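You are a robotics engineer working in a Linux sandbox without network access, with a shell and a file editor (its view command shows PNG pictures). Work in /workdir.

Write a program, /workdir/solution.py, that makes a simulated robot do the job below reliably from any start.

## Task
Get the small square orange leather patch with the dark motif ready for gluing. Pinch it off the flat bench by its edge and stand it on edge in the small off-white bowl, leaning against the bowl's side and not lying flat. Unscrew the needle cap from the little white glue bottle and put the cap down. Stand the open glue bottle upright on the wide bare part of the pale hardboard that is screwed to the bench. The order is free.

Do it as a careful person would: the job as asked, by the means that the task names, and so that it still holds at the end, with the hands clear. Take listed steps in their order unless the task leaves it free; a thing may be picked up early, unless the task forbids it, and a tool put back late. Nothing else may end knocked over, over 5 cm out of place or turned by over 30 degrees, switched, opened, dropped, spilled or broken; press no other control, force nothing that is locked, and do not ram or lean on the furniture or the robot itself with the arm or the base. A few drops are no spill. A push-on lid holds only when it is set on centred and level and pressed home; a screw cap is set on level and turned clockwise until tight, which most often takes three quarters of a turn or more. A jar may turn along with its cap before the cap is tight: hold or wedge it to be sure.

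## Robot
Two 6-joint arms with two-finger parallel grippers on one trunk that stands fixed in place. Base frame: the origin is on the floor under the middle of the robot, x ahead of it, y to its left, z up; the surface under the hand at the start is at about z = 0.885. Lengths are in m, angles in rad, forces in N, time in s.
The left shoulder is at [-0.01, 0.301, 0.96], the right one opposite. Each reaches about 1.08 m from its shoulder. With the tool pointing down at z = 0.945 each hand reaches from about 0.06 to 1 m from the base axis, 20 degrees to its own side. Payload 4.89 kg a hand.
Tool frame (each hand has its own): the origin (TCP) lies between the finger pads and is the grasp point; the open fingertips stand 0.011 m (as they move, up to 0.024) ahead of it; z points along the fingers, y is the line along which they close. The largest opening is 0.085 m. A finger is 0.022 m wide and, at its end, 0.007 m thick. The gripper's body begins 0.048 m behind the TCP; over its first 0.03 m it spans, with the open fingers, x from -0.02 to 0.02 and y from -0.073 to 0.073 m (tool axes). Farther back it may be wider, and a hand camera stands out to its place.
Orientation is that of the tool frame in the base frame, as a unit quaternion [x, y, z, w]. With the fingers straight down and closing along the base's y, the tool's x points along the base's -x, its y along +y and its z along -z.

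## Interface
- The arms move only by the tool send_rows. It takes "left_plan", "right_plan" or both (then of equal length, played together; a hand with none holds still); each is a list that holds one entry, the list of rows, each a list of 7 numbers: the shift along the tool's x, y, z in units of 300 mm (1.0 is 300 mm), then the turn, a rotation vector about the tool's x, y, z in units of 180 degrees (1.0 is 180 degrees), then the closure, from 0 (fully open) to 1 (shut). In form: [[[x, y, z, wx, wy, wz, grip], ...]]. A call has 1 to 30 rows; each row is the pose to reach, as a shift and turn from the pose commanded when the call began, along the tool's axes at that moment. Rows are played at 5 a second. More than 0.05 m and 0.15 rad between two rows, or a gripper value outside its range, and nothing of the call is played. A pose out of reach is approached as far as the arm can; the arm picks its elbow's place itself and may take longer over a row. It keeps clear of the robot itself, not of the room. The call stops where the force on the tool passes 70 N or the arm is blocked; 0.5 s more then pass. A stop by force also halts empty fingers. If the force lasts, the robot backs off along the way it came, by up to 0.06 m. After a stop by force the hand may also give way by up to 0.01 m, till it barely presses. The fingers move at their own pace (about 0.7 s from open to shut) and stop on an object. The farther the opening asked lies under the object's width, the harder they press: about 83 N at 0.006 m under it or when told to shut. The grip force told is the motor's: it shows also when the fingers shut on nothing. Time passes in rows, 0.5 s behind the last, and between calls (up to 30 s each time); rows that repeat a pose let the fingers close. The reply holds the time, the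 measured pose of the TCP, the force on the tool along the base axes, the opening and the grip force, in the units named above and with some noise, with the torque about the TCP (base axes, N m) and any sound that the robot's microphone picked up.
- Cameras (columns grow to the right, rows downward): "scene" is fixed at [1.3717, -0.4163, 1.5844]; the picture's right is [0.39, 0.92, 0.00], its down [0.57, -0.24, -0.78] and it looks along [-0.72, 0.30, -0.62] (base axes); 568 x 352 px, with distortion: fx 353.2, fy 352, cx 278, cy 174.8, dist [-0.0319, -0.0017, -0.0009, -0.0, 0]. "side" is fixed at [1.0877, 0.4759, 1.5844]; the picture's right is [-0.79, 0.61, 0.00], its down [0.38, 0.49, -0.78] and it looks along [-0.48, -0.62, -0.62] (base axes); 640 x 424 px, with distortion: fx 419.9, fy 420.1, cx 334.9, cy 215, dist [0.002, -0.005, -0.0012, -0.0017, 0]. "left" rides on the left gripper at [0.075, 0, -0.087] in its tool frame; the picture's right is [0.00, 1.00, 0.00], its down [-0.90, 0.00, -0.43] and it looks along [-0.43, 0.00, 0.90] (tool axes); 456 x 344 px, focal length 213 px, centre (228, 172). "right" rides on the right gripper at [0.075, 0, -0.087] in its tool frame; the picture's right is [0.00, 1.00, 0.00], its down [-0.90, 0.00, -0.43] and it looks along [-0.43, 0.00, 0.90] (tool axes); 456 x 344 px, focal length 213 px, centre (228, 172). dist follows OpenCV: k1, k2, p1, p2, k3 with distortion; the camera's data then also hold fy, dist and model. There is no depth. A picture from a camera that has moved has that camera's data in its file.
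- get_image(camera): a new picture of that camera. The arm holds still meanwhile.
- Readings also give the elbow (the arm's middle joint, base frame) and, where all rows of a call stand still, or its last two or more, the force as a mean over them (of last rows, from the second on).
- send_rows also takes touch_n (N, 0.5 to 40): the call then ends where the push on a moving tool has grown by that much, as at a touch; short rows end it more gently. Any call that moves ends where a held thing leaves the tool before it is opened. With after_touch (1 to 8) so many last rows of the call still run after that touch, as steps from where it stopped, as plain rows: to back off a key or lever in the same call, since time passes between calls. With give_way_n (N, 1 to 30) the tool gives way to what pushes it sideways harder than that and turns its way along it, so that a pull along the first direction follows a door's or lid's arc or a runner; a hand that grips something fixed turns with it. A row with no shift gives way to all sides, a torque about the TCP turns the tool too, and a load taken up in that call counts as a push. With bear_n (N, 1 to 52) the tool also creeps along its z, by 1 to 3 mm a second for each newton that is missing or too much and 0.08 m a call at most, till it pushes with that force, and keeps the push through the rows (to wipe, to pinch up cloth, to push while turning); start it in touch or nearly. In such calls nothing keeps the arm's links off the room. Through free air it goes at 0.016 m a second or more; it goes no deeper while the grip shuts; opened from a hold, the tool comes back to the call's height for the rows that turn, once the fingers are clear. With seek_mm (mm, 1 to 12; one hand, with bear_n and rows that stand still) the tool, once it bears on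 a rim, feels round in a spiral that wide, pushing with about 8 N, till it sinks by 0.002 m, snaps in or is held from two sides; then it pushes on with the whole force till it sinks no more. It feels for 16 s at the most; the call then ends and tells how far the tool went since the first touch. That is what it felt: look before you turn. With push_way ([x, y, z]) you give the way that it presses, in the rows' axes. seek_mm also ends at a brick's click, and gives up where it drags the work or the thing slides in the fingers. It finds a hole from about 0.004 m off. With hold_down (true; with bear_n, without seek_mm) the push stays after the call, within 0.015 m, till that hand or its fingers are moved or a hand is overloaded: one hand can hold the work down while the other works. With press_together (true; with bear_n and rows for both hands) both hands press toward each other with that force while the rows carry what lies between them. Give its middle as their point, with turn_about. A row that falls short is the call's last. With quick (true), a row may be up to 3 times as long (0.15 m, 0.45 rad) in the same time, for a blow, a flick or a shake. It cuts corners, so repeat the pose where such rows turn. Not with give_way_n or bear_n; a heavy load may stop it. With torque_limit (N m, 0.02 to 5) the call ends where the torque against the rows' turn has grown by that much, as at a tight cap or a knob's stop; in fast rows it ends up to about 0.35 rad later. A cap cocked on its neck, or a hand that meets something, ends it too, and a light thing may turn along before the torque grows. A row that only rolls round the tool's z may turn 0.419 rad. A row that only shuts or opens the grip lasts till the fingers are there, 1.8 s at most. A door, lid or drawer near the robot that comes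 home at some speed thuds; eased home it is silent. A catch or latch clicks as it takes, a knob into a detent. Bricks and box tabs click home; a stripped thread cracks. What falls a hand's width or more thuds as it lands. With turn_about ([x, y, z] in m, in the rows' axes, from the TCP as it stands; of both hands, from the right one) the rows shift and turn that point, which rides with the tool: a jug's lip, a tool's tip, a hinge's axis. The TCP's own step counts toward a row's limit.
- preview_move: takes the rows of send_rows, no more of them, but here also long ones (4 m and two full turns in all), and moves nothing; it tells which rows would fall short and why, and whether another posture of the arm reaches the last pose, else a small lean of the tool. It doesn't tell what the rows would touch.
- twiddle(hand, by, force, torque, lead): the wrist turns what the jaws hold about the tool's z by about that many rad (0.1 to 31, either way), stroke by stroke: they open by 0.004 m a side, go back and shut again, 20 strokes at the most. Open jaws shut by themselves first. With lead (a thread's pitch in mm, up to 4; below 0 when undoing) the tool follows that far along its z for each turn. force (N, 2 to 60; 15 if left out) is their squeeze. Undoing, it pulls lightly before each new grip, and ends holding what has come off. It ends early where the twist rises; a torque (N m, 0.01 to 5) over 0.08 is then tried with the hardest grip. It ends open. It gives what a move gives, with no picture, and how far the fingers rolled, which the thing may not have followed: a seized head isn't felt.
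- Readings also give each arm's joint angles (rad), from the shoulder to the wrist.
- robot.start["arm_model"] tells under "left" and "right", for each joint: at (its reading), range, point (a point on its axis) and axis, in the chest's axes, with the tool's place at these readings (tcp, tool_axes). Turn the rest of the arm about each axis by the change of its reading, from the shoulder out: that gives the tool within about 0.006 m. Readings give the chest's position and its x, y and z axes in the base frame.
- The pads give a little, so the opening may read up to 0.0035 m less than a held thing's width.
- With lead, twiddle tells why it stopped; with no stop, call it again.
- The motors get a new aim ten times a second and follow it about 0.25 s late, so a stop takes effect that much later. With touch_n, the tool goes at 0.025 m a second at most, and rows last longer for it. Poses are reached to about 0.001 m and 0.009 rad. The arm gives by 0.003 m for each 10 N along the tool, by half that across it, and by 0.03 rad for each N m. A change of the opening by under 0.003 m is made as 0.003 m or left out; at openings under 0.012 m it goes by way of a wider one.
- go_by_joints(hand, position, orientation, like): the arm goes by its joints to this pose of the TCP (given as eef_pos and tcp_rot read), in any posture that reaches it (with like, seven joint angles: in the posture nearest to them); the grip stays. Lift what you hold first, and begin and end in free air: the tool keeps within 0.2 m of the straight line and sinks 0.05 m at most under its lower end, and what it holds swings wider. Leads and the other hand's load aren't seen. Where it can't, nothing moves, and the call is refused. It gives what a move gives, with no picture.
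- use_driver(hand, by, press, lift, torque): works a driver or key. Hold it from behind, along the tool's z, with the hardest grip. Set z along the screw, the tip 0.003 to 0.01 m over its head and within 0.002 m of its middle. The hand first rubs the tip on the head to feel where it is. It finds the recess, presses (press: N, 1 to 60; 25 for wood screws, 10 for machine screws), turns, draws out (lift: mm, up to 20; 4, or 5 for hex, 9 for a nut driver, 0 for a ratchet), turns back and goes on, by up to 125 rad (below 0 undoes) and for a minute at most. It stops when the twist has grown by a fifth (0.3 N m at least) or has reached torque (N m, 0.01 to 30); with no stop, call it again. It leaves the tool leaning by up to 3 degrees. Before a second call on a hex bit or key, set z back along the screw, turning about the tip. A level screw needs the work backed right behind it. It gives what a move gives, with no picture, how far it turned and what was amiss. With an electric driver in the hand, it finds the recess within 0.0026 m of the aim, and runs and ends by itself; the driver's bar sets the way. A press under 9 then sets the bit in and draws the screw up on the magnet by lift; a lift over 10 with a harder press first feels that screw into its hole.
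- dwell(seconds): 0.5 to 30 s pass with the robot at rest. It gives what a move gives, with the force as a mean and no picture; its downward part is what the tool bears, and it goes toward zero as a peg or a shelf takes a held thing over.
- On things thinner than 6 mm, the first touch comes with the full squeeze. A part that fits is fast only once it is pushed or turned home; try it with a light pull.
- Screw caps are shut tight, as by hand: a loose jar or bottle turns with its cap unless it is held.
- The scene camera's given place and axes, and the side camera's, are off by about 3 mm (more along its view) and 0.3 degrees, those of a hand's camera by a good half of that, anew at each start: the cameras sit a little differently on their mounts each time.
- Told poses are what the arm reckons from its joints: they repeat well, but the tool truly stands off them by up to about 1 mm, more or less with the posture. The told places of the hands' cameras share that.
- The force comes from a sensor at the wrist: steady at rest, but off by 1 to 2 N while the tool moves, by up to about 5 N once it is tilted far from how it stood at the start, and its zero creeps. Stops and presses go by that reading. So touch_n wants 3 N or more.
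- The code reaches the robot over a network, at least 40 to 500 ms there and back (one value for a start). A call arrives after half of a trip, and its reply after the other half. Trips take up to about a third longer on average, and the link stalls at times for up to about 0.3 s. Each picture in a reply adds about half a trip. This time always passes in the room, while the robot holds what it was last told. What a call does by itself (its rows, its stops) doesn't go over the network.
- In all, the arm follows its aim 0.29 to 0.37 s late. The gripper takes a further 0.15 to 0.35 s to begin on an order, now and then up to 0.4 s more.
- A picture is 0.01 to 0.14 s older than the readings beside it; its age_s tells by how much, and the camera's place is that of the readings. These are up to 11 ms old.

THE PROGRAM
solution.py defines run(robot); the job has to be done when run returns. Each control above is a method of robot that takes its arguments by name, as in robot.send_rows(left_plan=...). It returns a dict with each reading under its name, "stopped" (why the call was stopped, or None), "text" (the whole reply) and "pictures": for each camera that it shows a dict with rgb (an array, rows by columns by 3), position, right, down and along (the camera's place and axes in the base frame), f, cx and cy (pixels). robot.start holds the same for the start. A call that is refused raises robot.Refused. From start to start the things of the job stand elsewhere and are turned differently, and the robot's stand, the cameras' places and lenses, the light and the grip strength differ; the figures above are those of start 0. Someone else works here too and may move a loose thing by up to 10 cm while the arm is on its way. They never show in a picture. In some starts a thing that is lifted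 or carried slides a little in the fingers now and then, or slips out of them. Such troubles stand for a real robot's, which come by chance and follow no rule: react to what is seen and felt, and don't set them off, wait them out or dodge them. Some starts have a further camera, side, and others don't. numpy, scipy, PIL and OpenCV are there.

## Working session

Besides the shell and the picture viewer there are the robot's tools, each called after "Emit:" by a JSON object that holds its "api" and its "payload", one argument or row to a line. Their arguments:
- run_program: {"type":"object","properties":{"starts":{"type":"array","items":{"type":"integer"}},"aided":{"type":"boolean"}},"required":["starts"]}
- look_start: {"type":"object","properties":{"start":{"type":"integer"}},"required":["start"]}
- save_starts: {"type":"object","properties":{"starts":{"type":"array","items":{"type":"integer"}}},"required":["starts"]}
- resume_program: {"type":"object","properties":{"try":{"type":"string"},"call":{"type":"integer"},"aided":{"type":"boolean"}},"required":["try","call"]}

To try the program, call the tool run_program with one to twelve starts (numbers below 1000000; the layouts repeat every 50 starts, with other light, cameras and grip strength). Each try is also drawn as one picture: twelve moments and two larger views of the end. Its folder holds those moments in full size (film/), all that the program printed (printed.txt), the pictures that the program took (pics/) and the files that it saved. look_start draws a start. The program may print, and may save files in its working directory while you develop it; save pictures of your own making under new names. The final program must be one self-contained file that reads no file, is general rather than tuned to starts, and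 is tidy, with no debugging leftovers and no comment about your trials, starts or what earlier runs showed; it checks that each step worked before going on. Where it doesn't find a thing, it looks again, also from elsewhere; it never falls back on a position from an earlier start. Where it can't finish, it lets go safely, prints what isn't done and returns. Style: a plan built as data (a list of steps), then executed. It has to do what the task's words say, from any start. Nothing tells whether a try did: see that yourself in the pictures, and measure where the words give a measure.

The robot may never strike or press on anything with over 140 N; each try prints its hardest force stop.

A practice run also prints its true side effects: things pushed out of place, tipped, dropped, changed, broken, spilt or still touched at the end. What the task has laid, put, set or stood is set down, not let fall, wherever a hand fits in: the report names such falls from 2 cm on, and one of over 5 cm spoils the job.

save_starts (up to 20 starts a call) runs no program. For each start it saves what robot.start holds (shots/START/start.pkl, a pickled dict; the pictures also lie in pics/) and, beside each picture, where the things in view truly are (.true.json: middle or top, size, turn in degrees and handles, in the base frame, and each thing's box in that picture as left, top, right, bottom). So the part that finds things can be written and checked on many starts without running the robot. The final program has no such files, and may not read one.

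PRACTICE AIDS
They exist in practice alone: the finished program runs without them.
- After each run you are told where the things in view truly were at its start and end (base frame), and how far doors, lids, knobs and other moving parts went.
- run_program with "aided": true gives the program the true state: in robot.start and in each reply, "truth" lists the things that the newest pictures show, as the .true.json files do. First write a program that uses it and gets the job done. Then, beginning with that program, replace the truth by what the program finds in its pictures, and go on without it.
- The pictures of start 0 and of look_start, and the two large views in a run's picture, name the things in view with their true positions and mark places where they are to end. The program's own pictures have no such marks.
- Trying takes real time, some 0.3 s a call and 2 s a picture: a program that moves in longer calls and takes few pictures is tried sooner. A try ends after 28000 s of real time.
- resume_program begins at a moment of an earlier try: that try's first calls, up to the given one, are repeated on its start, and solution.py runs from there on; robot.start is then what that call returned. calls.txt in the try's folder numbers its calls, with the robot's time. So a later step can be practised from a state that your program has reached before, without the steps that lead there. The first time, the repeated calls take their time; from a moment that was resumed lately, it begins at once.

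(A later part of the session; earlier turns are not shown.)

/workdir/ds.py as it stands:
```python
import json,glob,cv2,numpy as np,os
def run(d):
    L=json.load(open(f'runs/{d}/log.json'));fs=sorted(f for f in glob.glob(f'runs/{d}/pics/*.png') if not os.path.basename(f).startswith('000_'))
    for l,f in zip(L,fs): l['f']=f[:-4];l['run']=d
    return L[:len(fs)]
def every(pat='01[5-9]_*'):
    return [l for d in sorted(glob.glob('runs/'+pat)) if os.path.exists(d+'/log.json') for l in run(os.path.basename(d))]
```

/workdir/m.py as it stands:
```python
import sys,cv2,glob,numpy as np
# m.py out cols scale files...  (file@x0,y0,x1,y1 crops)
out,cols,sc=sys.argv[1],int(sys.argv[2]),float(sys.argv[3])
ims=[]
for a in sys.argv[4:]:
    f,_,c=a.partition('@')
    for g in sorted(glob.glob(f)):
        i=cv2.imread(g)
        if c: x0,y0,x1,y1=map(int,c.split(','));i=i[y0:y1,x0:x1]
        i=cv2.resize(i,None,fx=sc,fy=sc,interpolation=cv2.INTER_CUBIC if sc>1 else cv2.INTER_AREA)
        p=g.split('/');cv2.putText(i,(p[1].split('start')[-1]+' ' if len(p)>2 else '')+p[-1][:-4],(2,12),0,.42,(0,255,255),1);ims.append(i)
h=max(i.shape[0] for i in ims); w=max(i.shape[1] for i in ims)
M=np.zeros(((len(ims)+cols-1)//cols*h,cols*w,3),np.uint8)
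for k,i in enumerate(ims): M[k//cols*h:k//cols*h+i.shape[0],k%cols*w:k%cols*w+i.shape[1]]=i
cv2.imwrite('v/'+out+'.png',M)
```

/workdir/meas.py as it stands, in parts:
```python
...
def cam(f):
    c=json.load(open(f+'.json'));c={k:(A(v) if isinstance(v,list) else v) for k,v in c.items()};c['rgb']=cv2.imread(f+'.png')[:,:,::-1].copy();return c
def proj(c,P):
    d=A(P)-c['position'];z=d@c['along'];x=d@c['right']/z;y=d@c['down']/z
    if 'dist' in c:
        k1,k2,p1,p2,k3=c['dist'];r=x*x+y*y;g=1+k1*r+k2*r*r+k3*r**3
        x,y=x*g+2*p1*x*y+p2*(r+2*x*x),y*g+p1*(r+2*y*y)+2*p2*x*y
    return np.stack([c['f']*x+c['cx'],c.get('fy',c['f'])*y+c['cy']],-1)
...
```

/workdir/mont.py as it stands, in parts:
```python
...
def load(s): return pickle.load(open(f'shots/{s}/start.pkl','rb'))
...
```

```bash
cd /workdir && cat > t.py <<'E'
from ds import *
import collections,subprocess
L=every('01[56]*')
print(collections.Counter((l['tag'],l['side']) for l in L))
def M(out,tag,side=None,cols=4,sc=.8,n=16,crop=''):
    fs=[l['f']+'.png'+crop for l in L if l['tag']==tag and (side is None or l['side']==side)][:n]
    subprocess.run(['python3','m.py',out,str(cols),str(sc)]+fs)
M('a','survey','right');M('b','survey','left');M('c','board')
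E
python3 t.py; cat runs/016_start3/pics/001_right.json; ls runs/016_start3/pics | head -5; cat shots/0/pics/000_scene.json
```

```text
Counter({('bottle far', 'left'): 28, ('bottle held', 'left'): 28, ('bottle top', 'right'): 28, ('cap held', 'right'): 26, ('patch top', 'right'): 18, ('patch near', 'right'): 18, ('patch at', 'right'): 18, ('patch held', 'right'): 18, ('survey', 'right'): 14, ('survey', 'left'): 14, ('board', 'right'): 14, ('bottle mid', 'left'): 14, ('bottle near', 'left'): 14, ('bottle at', 'left'): 14, ('bottle over', 'left'): 14, ('bottle set', 'left'): 14, ('bottle low', 'left'): 14, ('cap above', 'right'): 14, ('bottle open', 'left'): 13, ('bottle done', 'left'): 13, ('bottle done', 'right'): 13, ('bowl', 'right'): 13, ('bowl held', 'right'): 6, ('bowl over', 'right'): 5, ('patch in', 'right'): 5, ('patch free', 'right'): 5, ('patch left', 'right'): 5, ('patch check', 'right'): 4, ('patch top', 'left'): 3, ('patch near', 'left'): 3, ('patch at', 'left'): 3, ('patch held', 'left'): 3, ('bowl held', 'left'): 1, ('bowl over', 'left'): 1, ('patch in', 'left'): 1, ('patch free', 'left'): 1, ('patch left', 'left'): 1, ('patch check', 'left'): 1})
000_left.json
000_left.png
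000_right.json
000_right.png
000_scene.json
{"position": [1.3717, -0.4163, 1.5844], "right": [0.3869, 0.9221, 0.0], "down": [0.5748, -0.2412, -0.782], "along": [-0.7211, 0.3025, -0.6233], "f": 353.2, "cx": 278.0, "cy": 174.8, "fy": 352.0, "dist": [-0.0319, -0.0017, -0.0009, -0.0, 0], "model": "radial", "age_s": 0.07}cat: runs/016_start3/pics/001_right.json: No such file or directory
```

View /workdir/v/a.png

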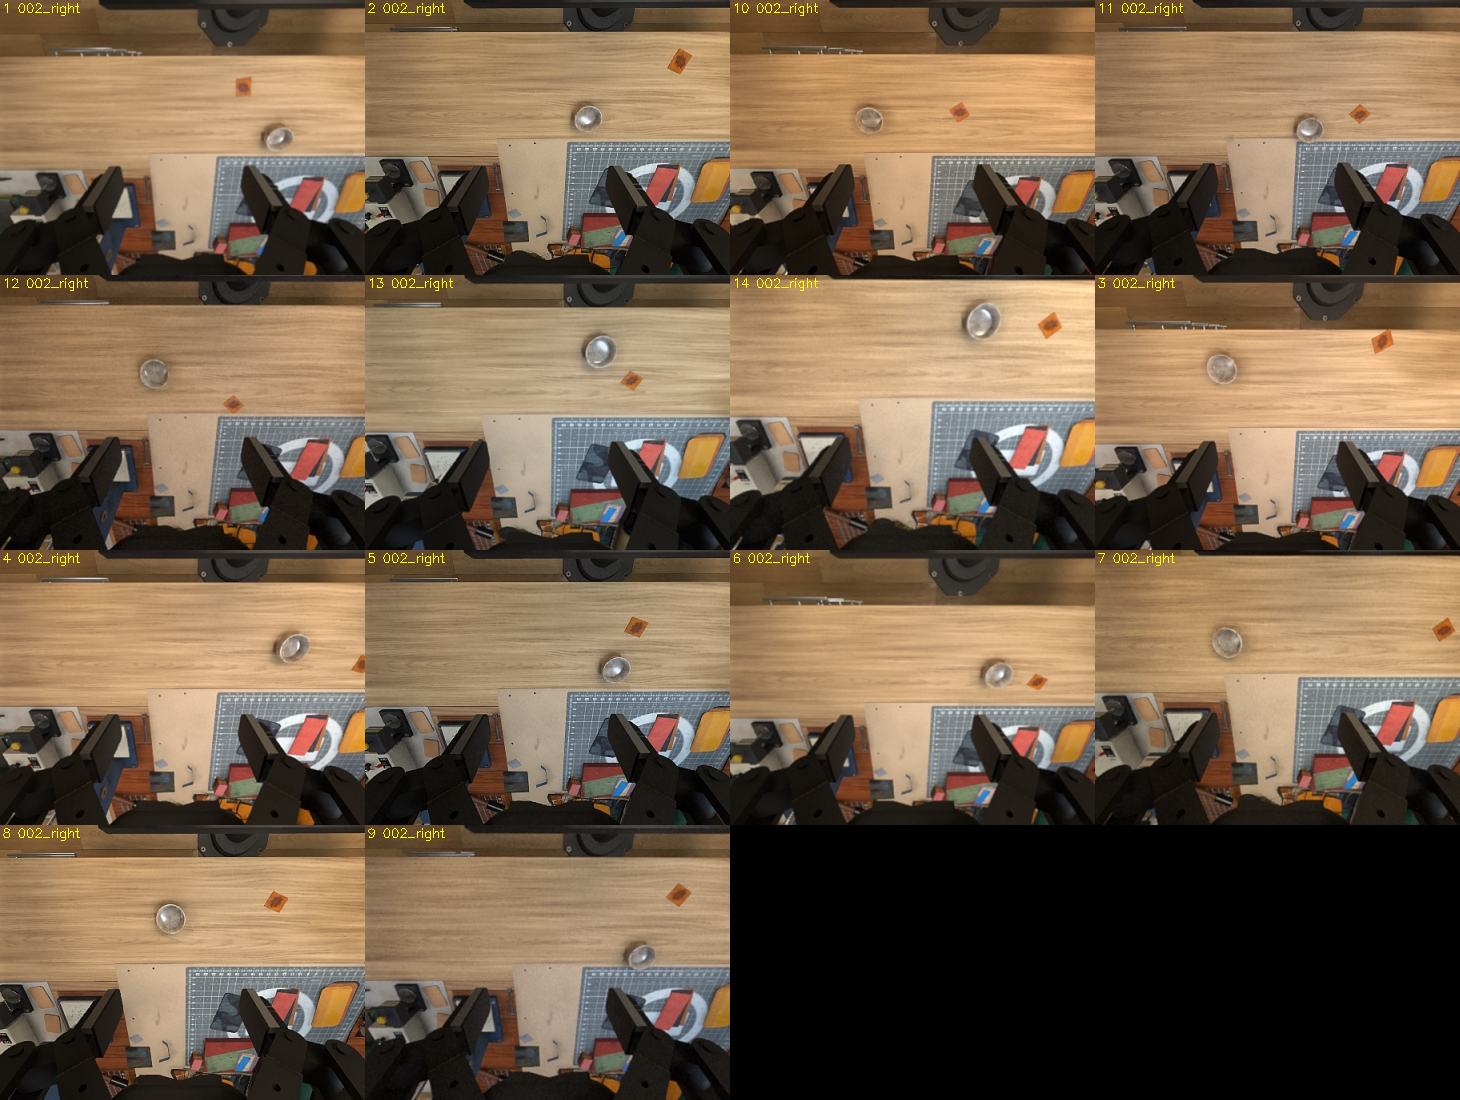

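```bash
cd /workdir && cat > mt.py <<'E'
from ds import *
import subprocess,sys
# mt.py out cols scale pattern crop tag:side:n[:step] ...
out,cols,sc,pat,crop=sys.argv[1:6];L=every(pat);fs=[]
for a in sys.argv[6:]:
    tag,side,n,*st=a.split(':');st=int(st[0]) if st else 1
    fs+=[l['f']+'.png'+('@'+crop if crop!='-' else '') for l in L if l['tag']==tag and (not side or l['side']==side)][::st][:int(n)]
subprocess.run(['python3','m.py',out,cols,sc]+fs)
E
python3 mt.py a 3 1 '01[56]*' - 'board::3:4' 'bottle far::6:3'; python3 mt.py b 3 1 '01[56]*' - 'bottle mid::3:4' 'bottle near::3:4' 'bottle at::3:4'
```

```text
(no output)
```

View /workdir/v/a.png

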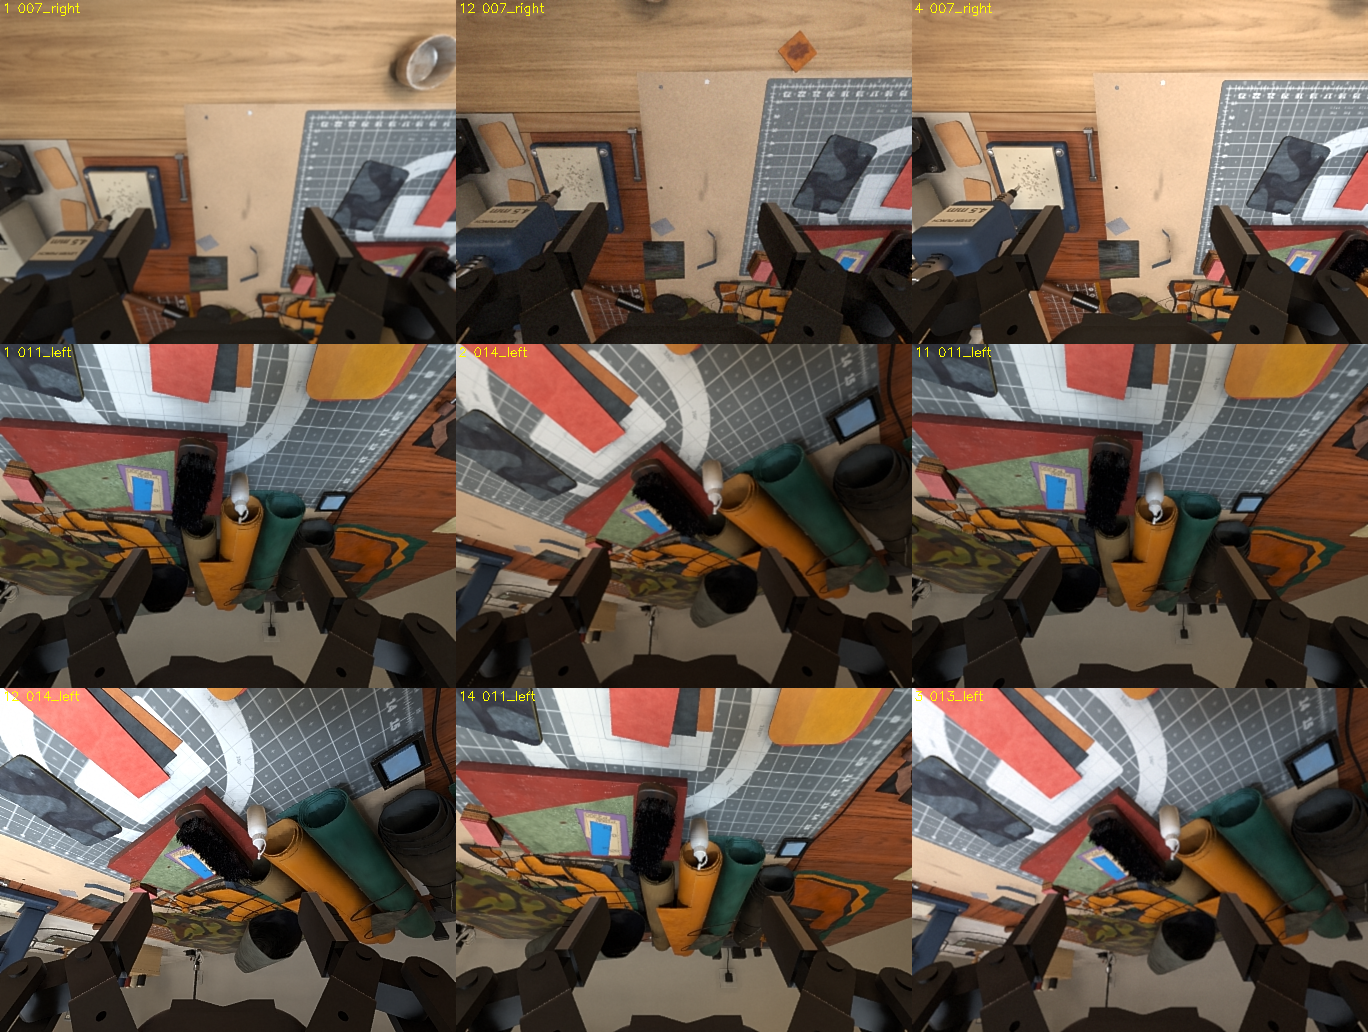

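View /workdir/v/b.png

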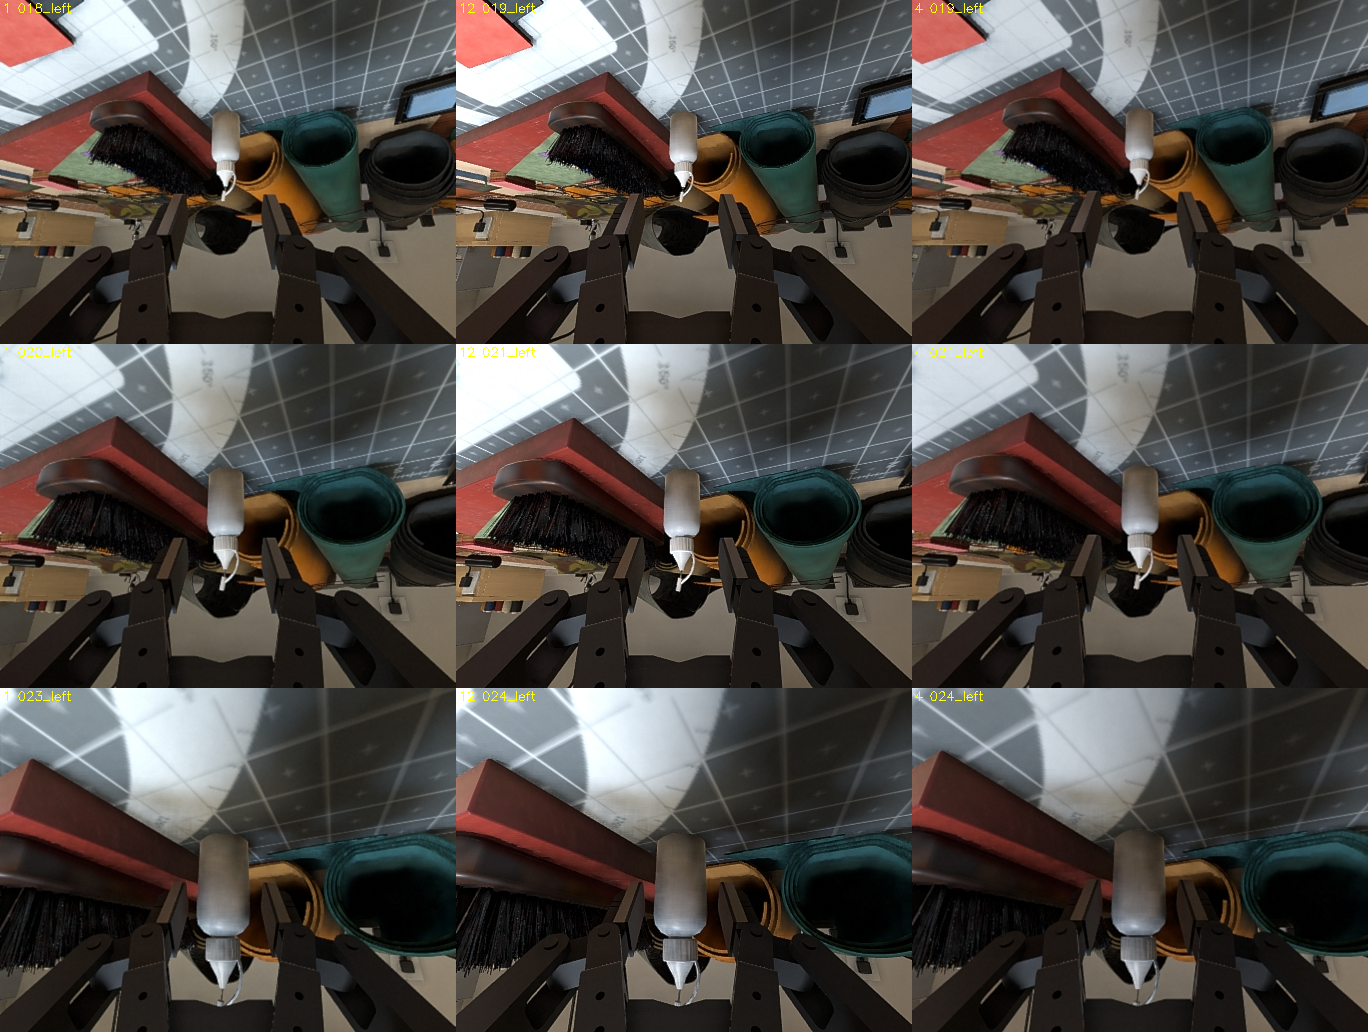

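```bash
cd /workdir && ls runs/024_start5/pics | head -24 | tr '\n' ' '; python3 m.py a 4 .8 $(ls runs/024_start5/pics/*.png | sed -n '5,12p') $(ls runs/025_start9/pics/*.png | sed -n '5,12p')
```

```text
000_left.json 000_left.png 000_right.json 000_right.png 000_scene.json 000_scene.png 000_side.json 000_side.png 002_right.json 002_right.png 005_right.json 005_right.png 010_right.json 010_right.png 020_right.json 020_right.png 026_right.json 026_right.png 029_right.json 029_right.png 033_right.json 033_right.png 045_right.json 045_right.png 
```

View /workdir/v/a.png

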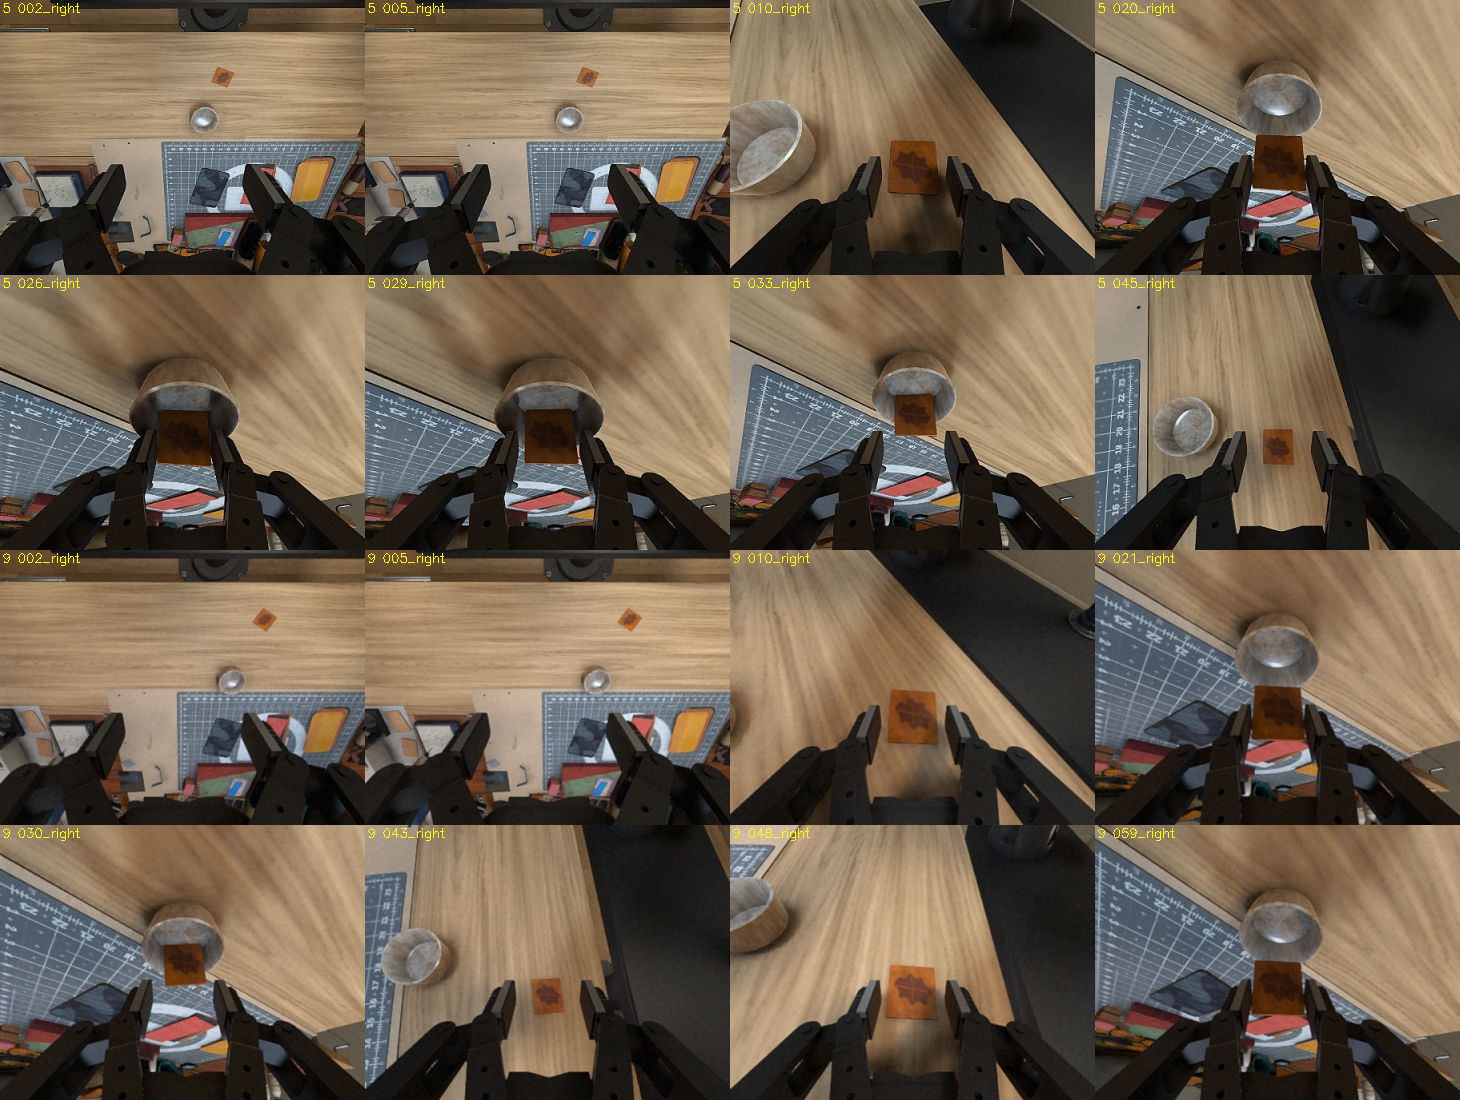

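```bash
cd /workdir && cat > t.py <<'E'
import glob,json,cv2,numpy as np
# overview of the patch-between-fingers pictures in the experiments, to find flipped ones
fs=[]
for f in sorted(glob.glob('runs/02[2-5]*/pics/*.json')):
    if '/000_' in f: continue
    c=json.load(open(f))
    if c['position'][2]<1.035 and c['along'][2]<-.8: fs.append(f[:-5]+'.png')
print(len(fs))
ims=[cv2.imread(f)[150:270,168:288] for f in fs]
n=16;M=np.zeros(((len(ims)+n-1)//n*90,n*90,3),np.uint8)
for k,i in enumerate(ims):
    i=cv2.resize(i,(90,90),interpolation=cv2.INTER_AREA);cv2.putText(i,str(k),(1,10),0,.35,(0,255,255));M[k//n*90:k//n*90+90,k%n*90:k%n*90+90]=i
cv2.imwrite('v/a.png',M);json.dump(fs,open('v/near.json','w'))
E
python3 t.py
```

```text
244
```

View /workdir/v/a.png

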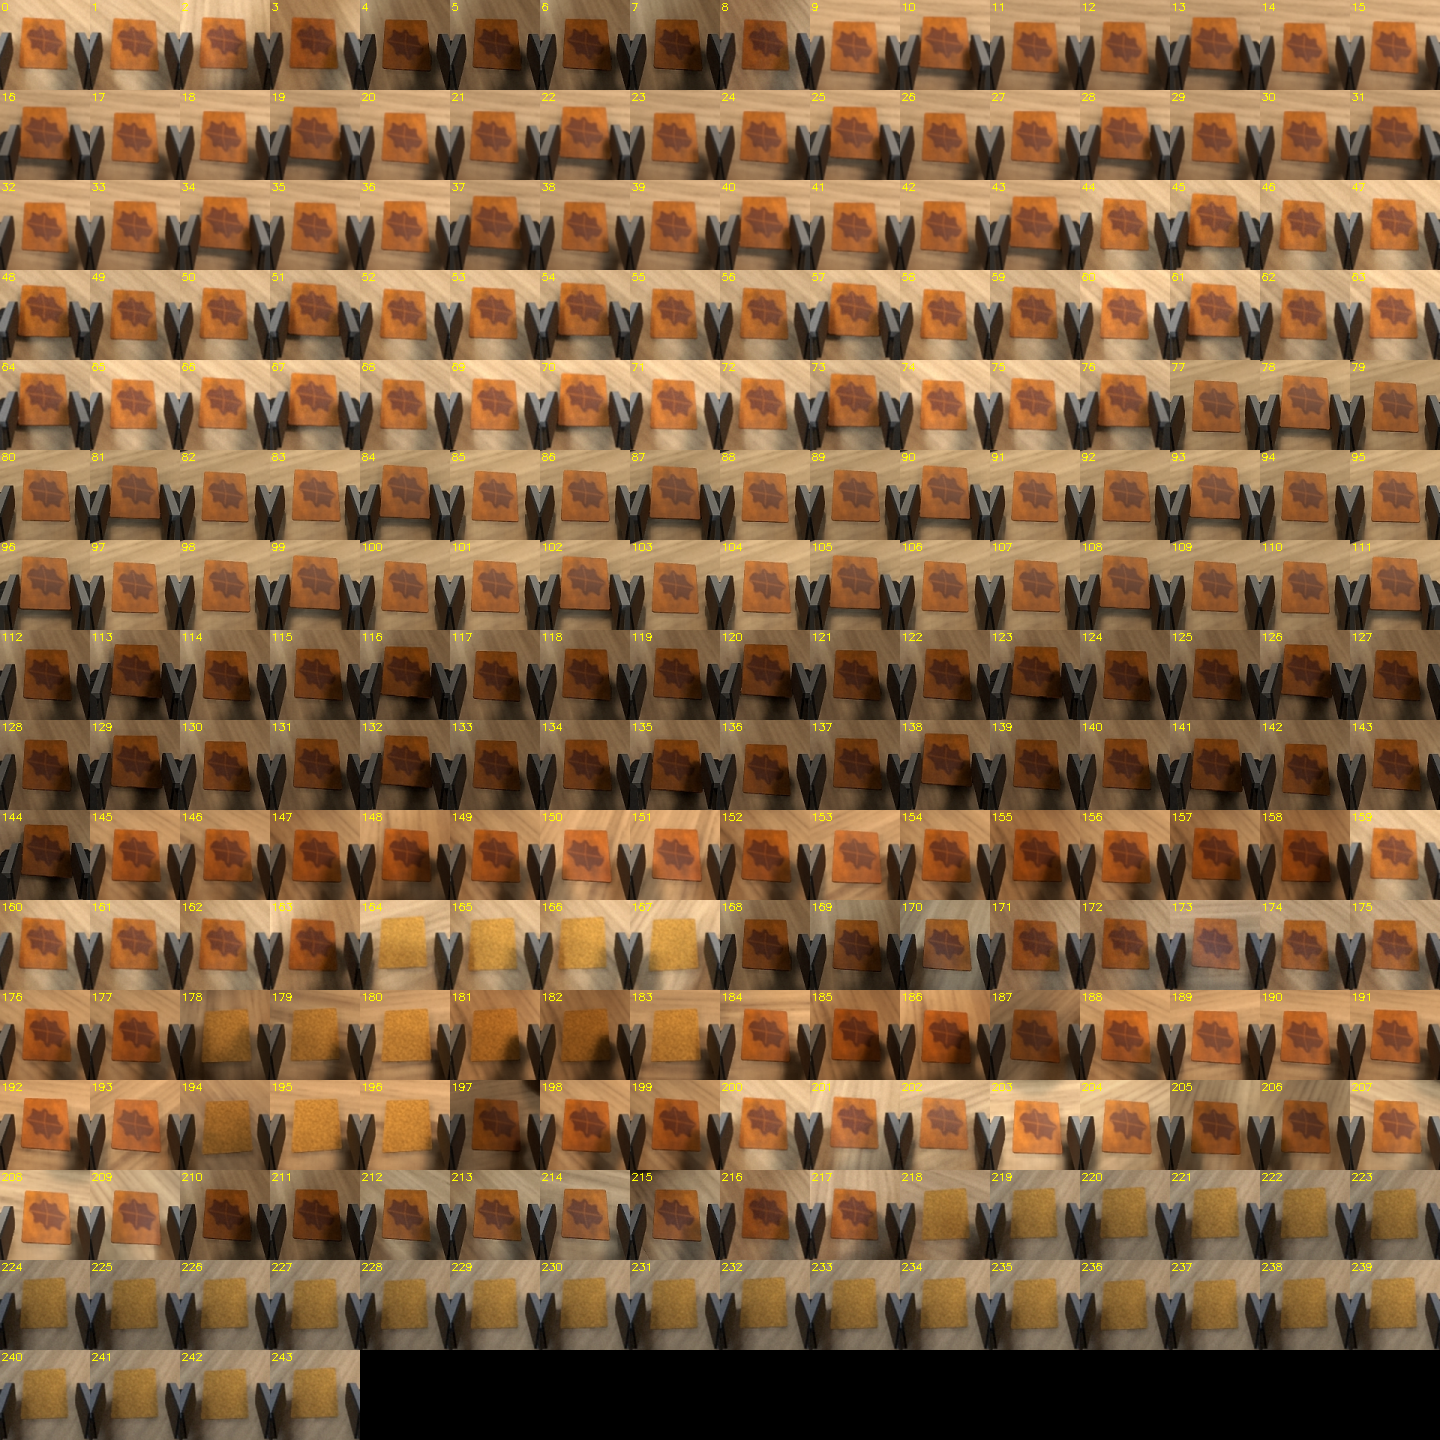

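```bash
cd /workdir && cat > t.py <<'E'
import glob,json,cv2,numpy as np
fs=json.load(open('v/near.json'));cols=[]
for k in (173,153,201,209,144,187,194,224,4,164,80):
    i=cv2.GaussianBlur(cv2.imread(fs[k])[150:270,168:288].astype(np.float32),(0,0),.8);b,g,r=(i+8).transpose(2,0,1)
    row=[i.astype(np.uint8)]
    for f,s in ((np.log(r/b),.7),(np.log(r/g),.35),(np.log(g/b),.35),(np.log(r*b/g/g),.25)):
        m=np.median(f[:15]);row.append(cv2.applyColorMap(np.clip(128+128*(f-m)/s,0,255).astype(np.uint8),cv2.COLORMAP_TURBO))
    cols.append(np.vstack(row))
cv2.imwrite('v/a.png',np.hstack(cols))
E
python3 t.py
```

```text
(no output)
```

View /workdir/v/a.png

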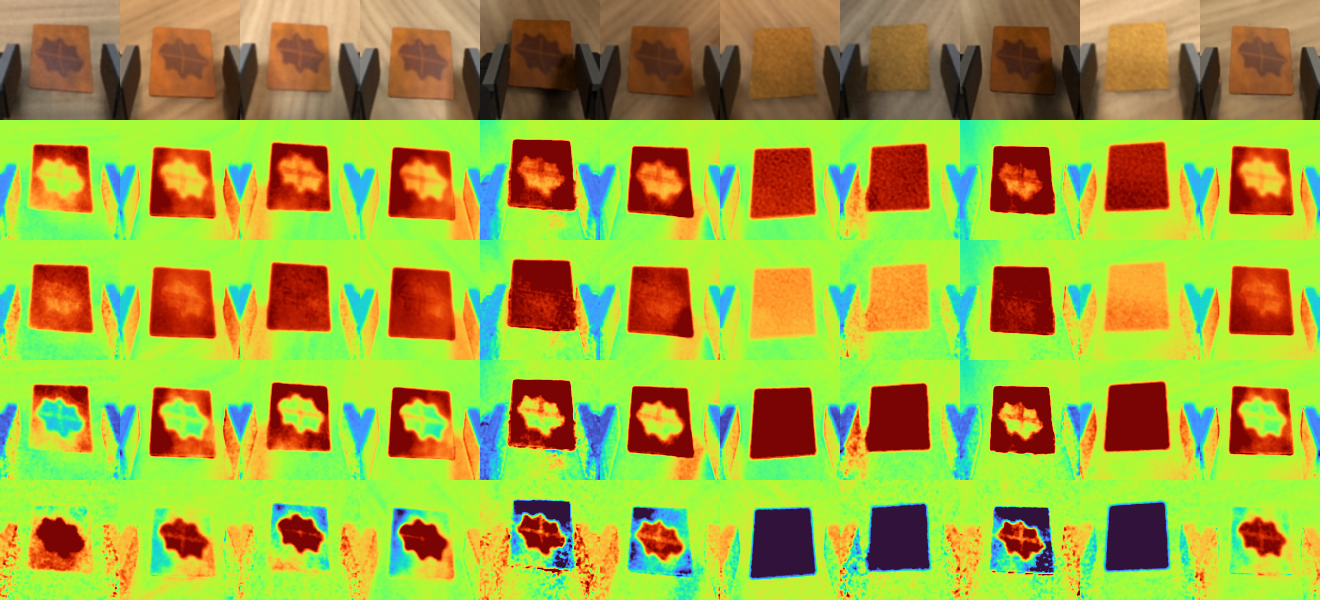

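```bash
cd /workdir && cat > t.py <<'E'
import glob,json,cv2,numpy as np
from ds import *
from meas import cam,proj
L=every('01[56]*');cols=[]
sel=[l for l in L if l['tag']=='bowl'][:7]+[l for l in L if l['tag']=='survey' and l['side']=='right'][2:5]+[l for l in L if l['tag']=='bowl held'][:2]
for l in sel:
    c=cam(l['f']);D=np.array(l['truth']['dye dish']['centre']);p=proj(c,D+[0,0,.017]);r=1.45*.038*213/np.linalg.norm(D-c['position'])
    s=60/r;M=np.array([[s,0,60-s*p[0]],[0,s,60-s*p[1]]])
    i=cv2.warpAffine(cv2.GaussianBlur(c['rgb'][:,:,::-1].astype(np.float32),(0,0),.6),M,(120,120),flags=cv2.INTER_CUBIC);b,g,r=(np.clip(i,0,255)+8).transpose(2,0,1)
    row=[np.clip(i,0,255).astype(np.uint8)]
    for f,s in ((np.log(r/b),.5),(np.log(b),.8),(np.log(r),.6)):
        m=np.median(f[:10]);row.append(cv2.applyColorMap(np.clip(128+128*(f-m)/s,0,255).astype(np.uint8),cv2.COLORMAP_TURBO))
    cols.append(np.vstack(row))
cv2.imwrite('v/a.png',np.hstack(cols))
E
python3 t.py
```

```text
(no output)
```

View /workdir/v/a.png

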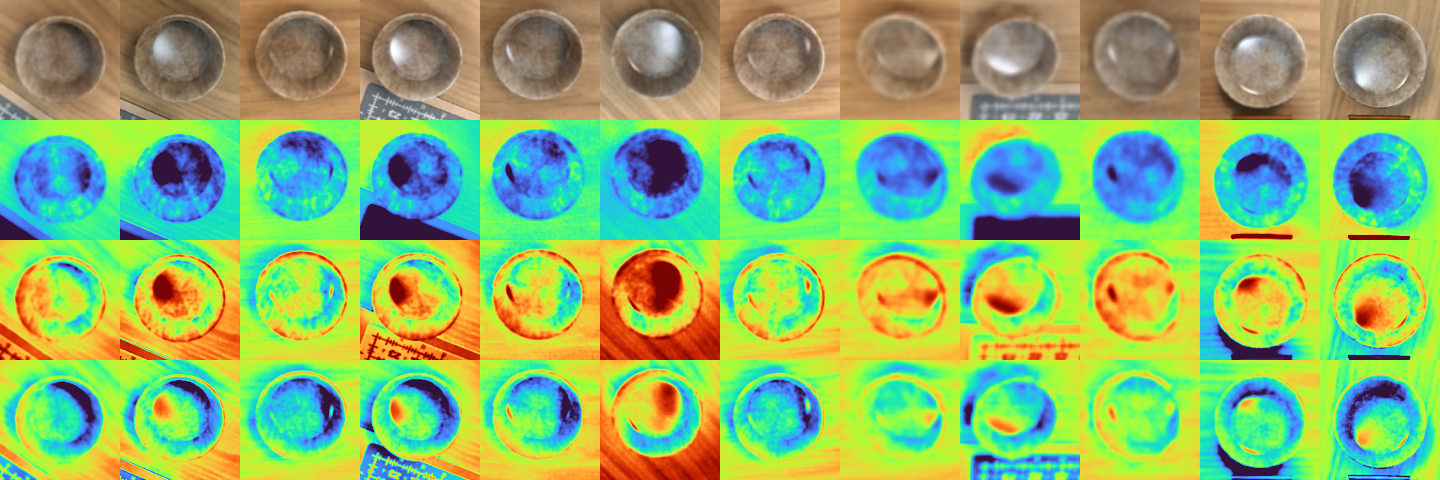

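```bash
cd /workdir && cat > t.py <<'E'
import glob,json,cv2,numpy as np
from ds import *
from meas import cam,proj
L=every('01[56]*');cols=[]
sel=[l for l in L if l['tag']=='bowl'][1:2]+[l for l in L if l['tag']=='patch top'][2:3]+[l for l in L if l['tag']=='patch top'][9:10]
for l in sel:
    c=cam(l['f']);p=np.array(l['p']);R=np.array(l['R']);w=l['w'];tip=.0235-.0125*(w/.085)**3
    i=c['rgb'][160:344,20:436,::-1];i=(255*(i/255.)**.6).astype(np.uint8);S=3.4;i=cv2.resize(i,None,fx=S,fy=S,interpolation=cv2.INTER_CUBIC)
    for s in(1,-1):
        for x in(-.011,.011):
            for y in(0,.007):
                for z in(0,-.0375):
                    q=(proj(c,p+R@[x,s*(w/2+y),tip+z])-[20,160])*S;cv2.circle(i,(int(q[0]),int(q[1])),2,(0,255,0),-1)
    cols.append(i[:400]);print(w)
cv2.imwrite('v/a.png',np.vstack(cols))
E
python3 t.py
```

```text
0.0851
0.0502
0.05
```

View /workdir/v/a.png

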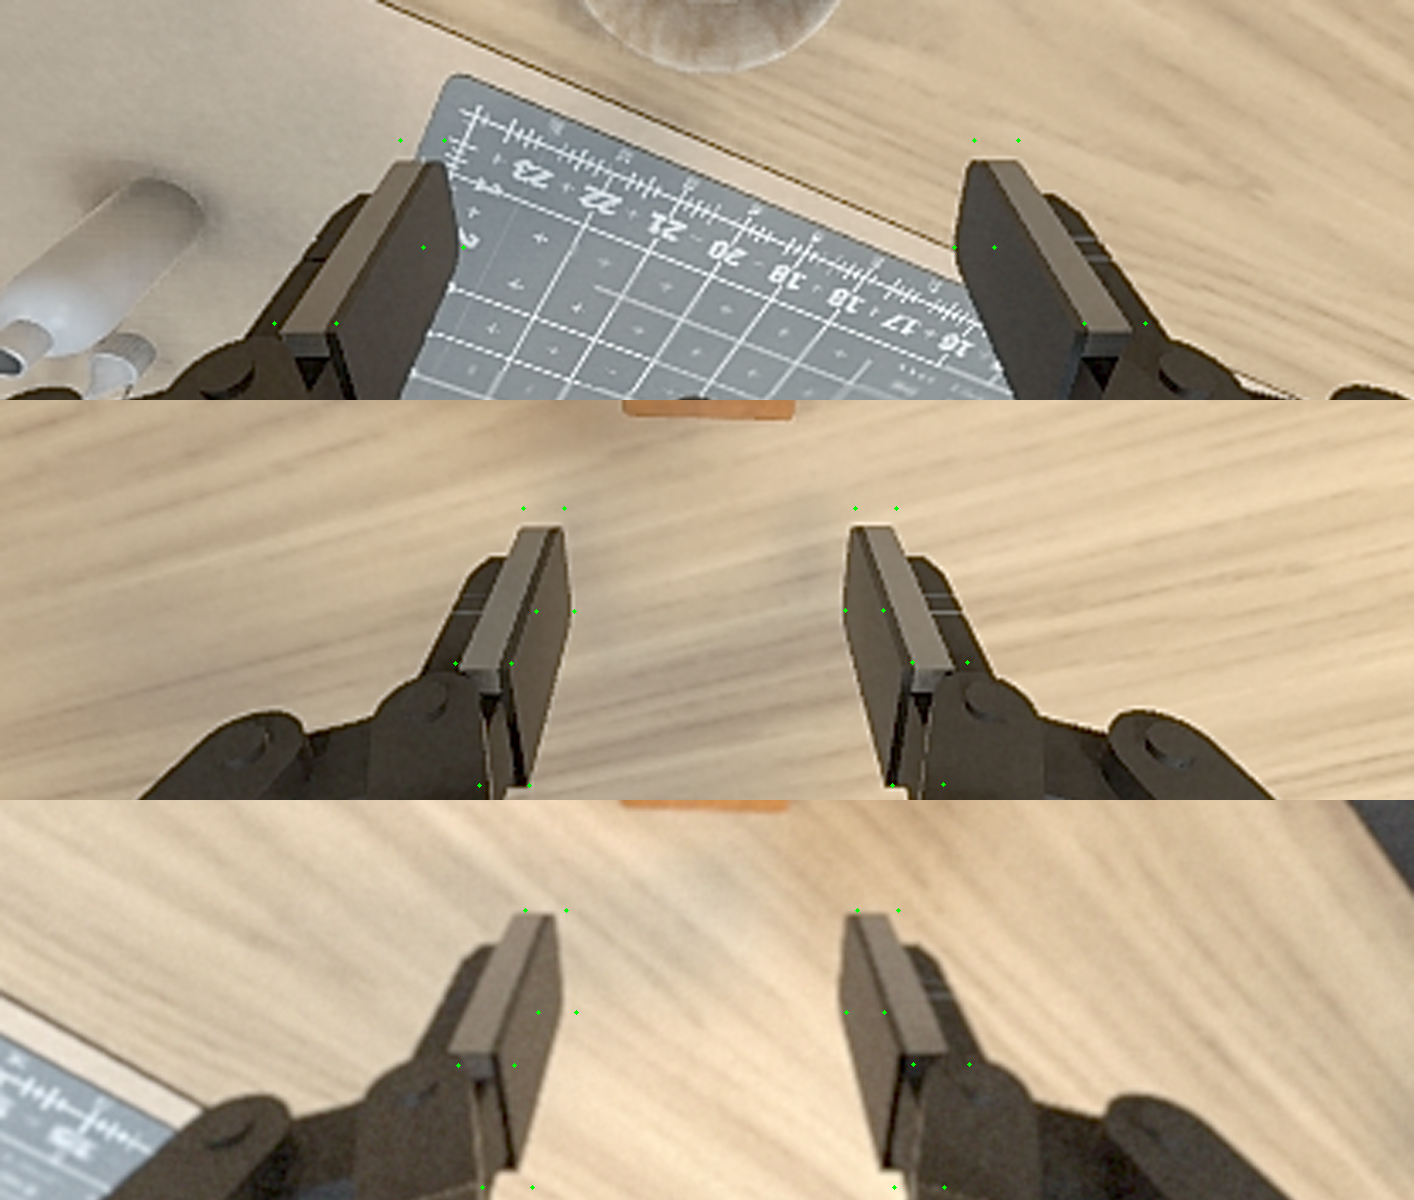

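```bash
cd /workdir && python3 - <<'E'
import json,glob,collections
print(collections.Counter((c['f'],c['cx'],c['cy'],'dist' in c) for f in glob.glob('shots/*/pics/000_[lr]*t.json') for c in [json.load(open(f))]))
E
python3 mt.py a 6 1.1 '01[56]*' 128,40,328,260 'bottle top::6:3' 'bottle set::3:4' 'cap above::3:4' 'bottle done:left:3:4' 'bottle done:right:3:4';python3 mt.py b 6 1.1 '01[56]*' 128,124,328,344 'bottle over::6:2' 'bottle low::3:4' 'bottle open::3:4'; python3 -c "
import cv2,numpy as np
cv2.imwrite('v/a.png',np.vstack([cv2.imread('v/a.png'),cv2.imread('v/b.png')]))"
```

```text
Counter({(213.3, 228.0, 172.0, False): 80})
```

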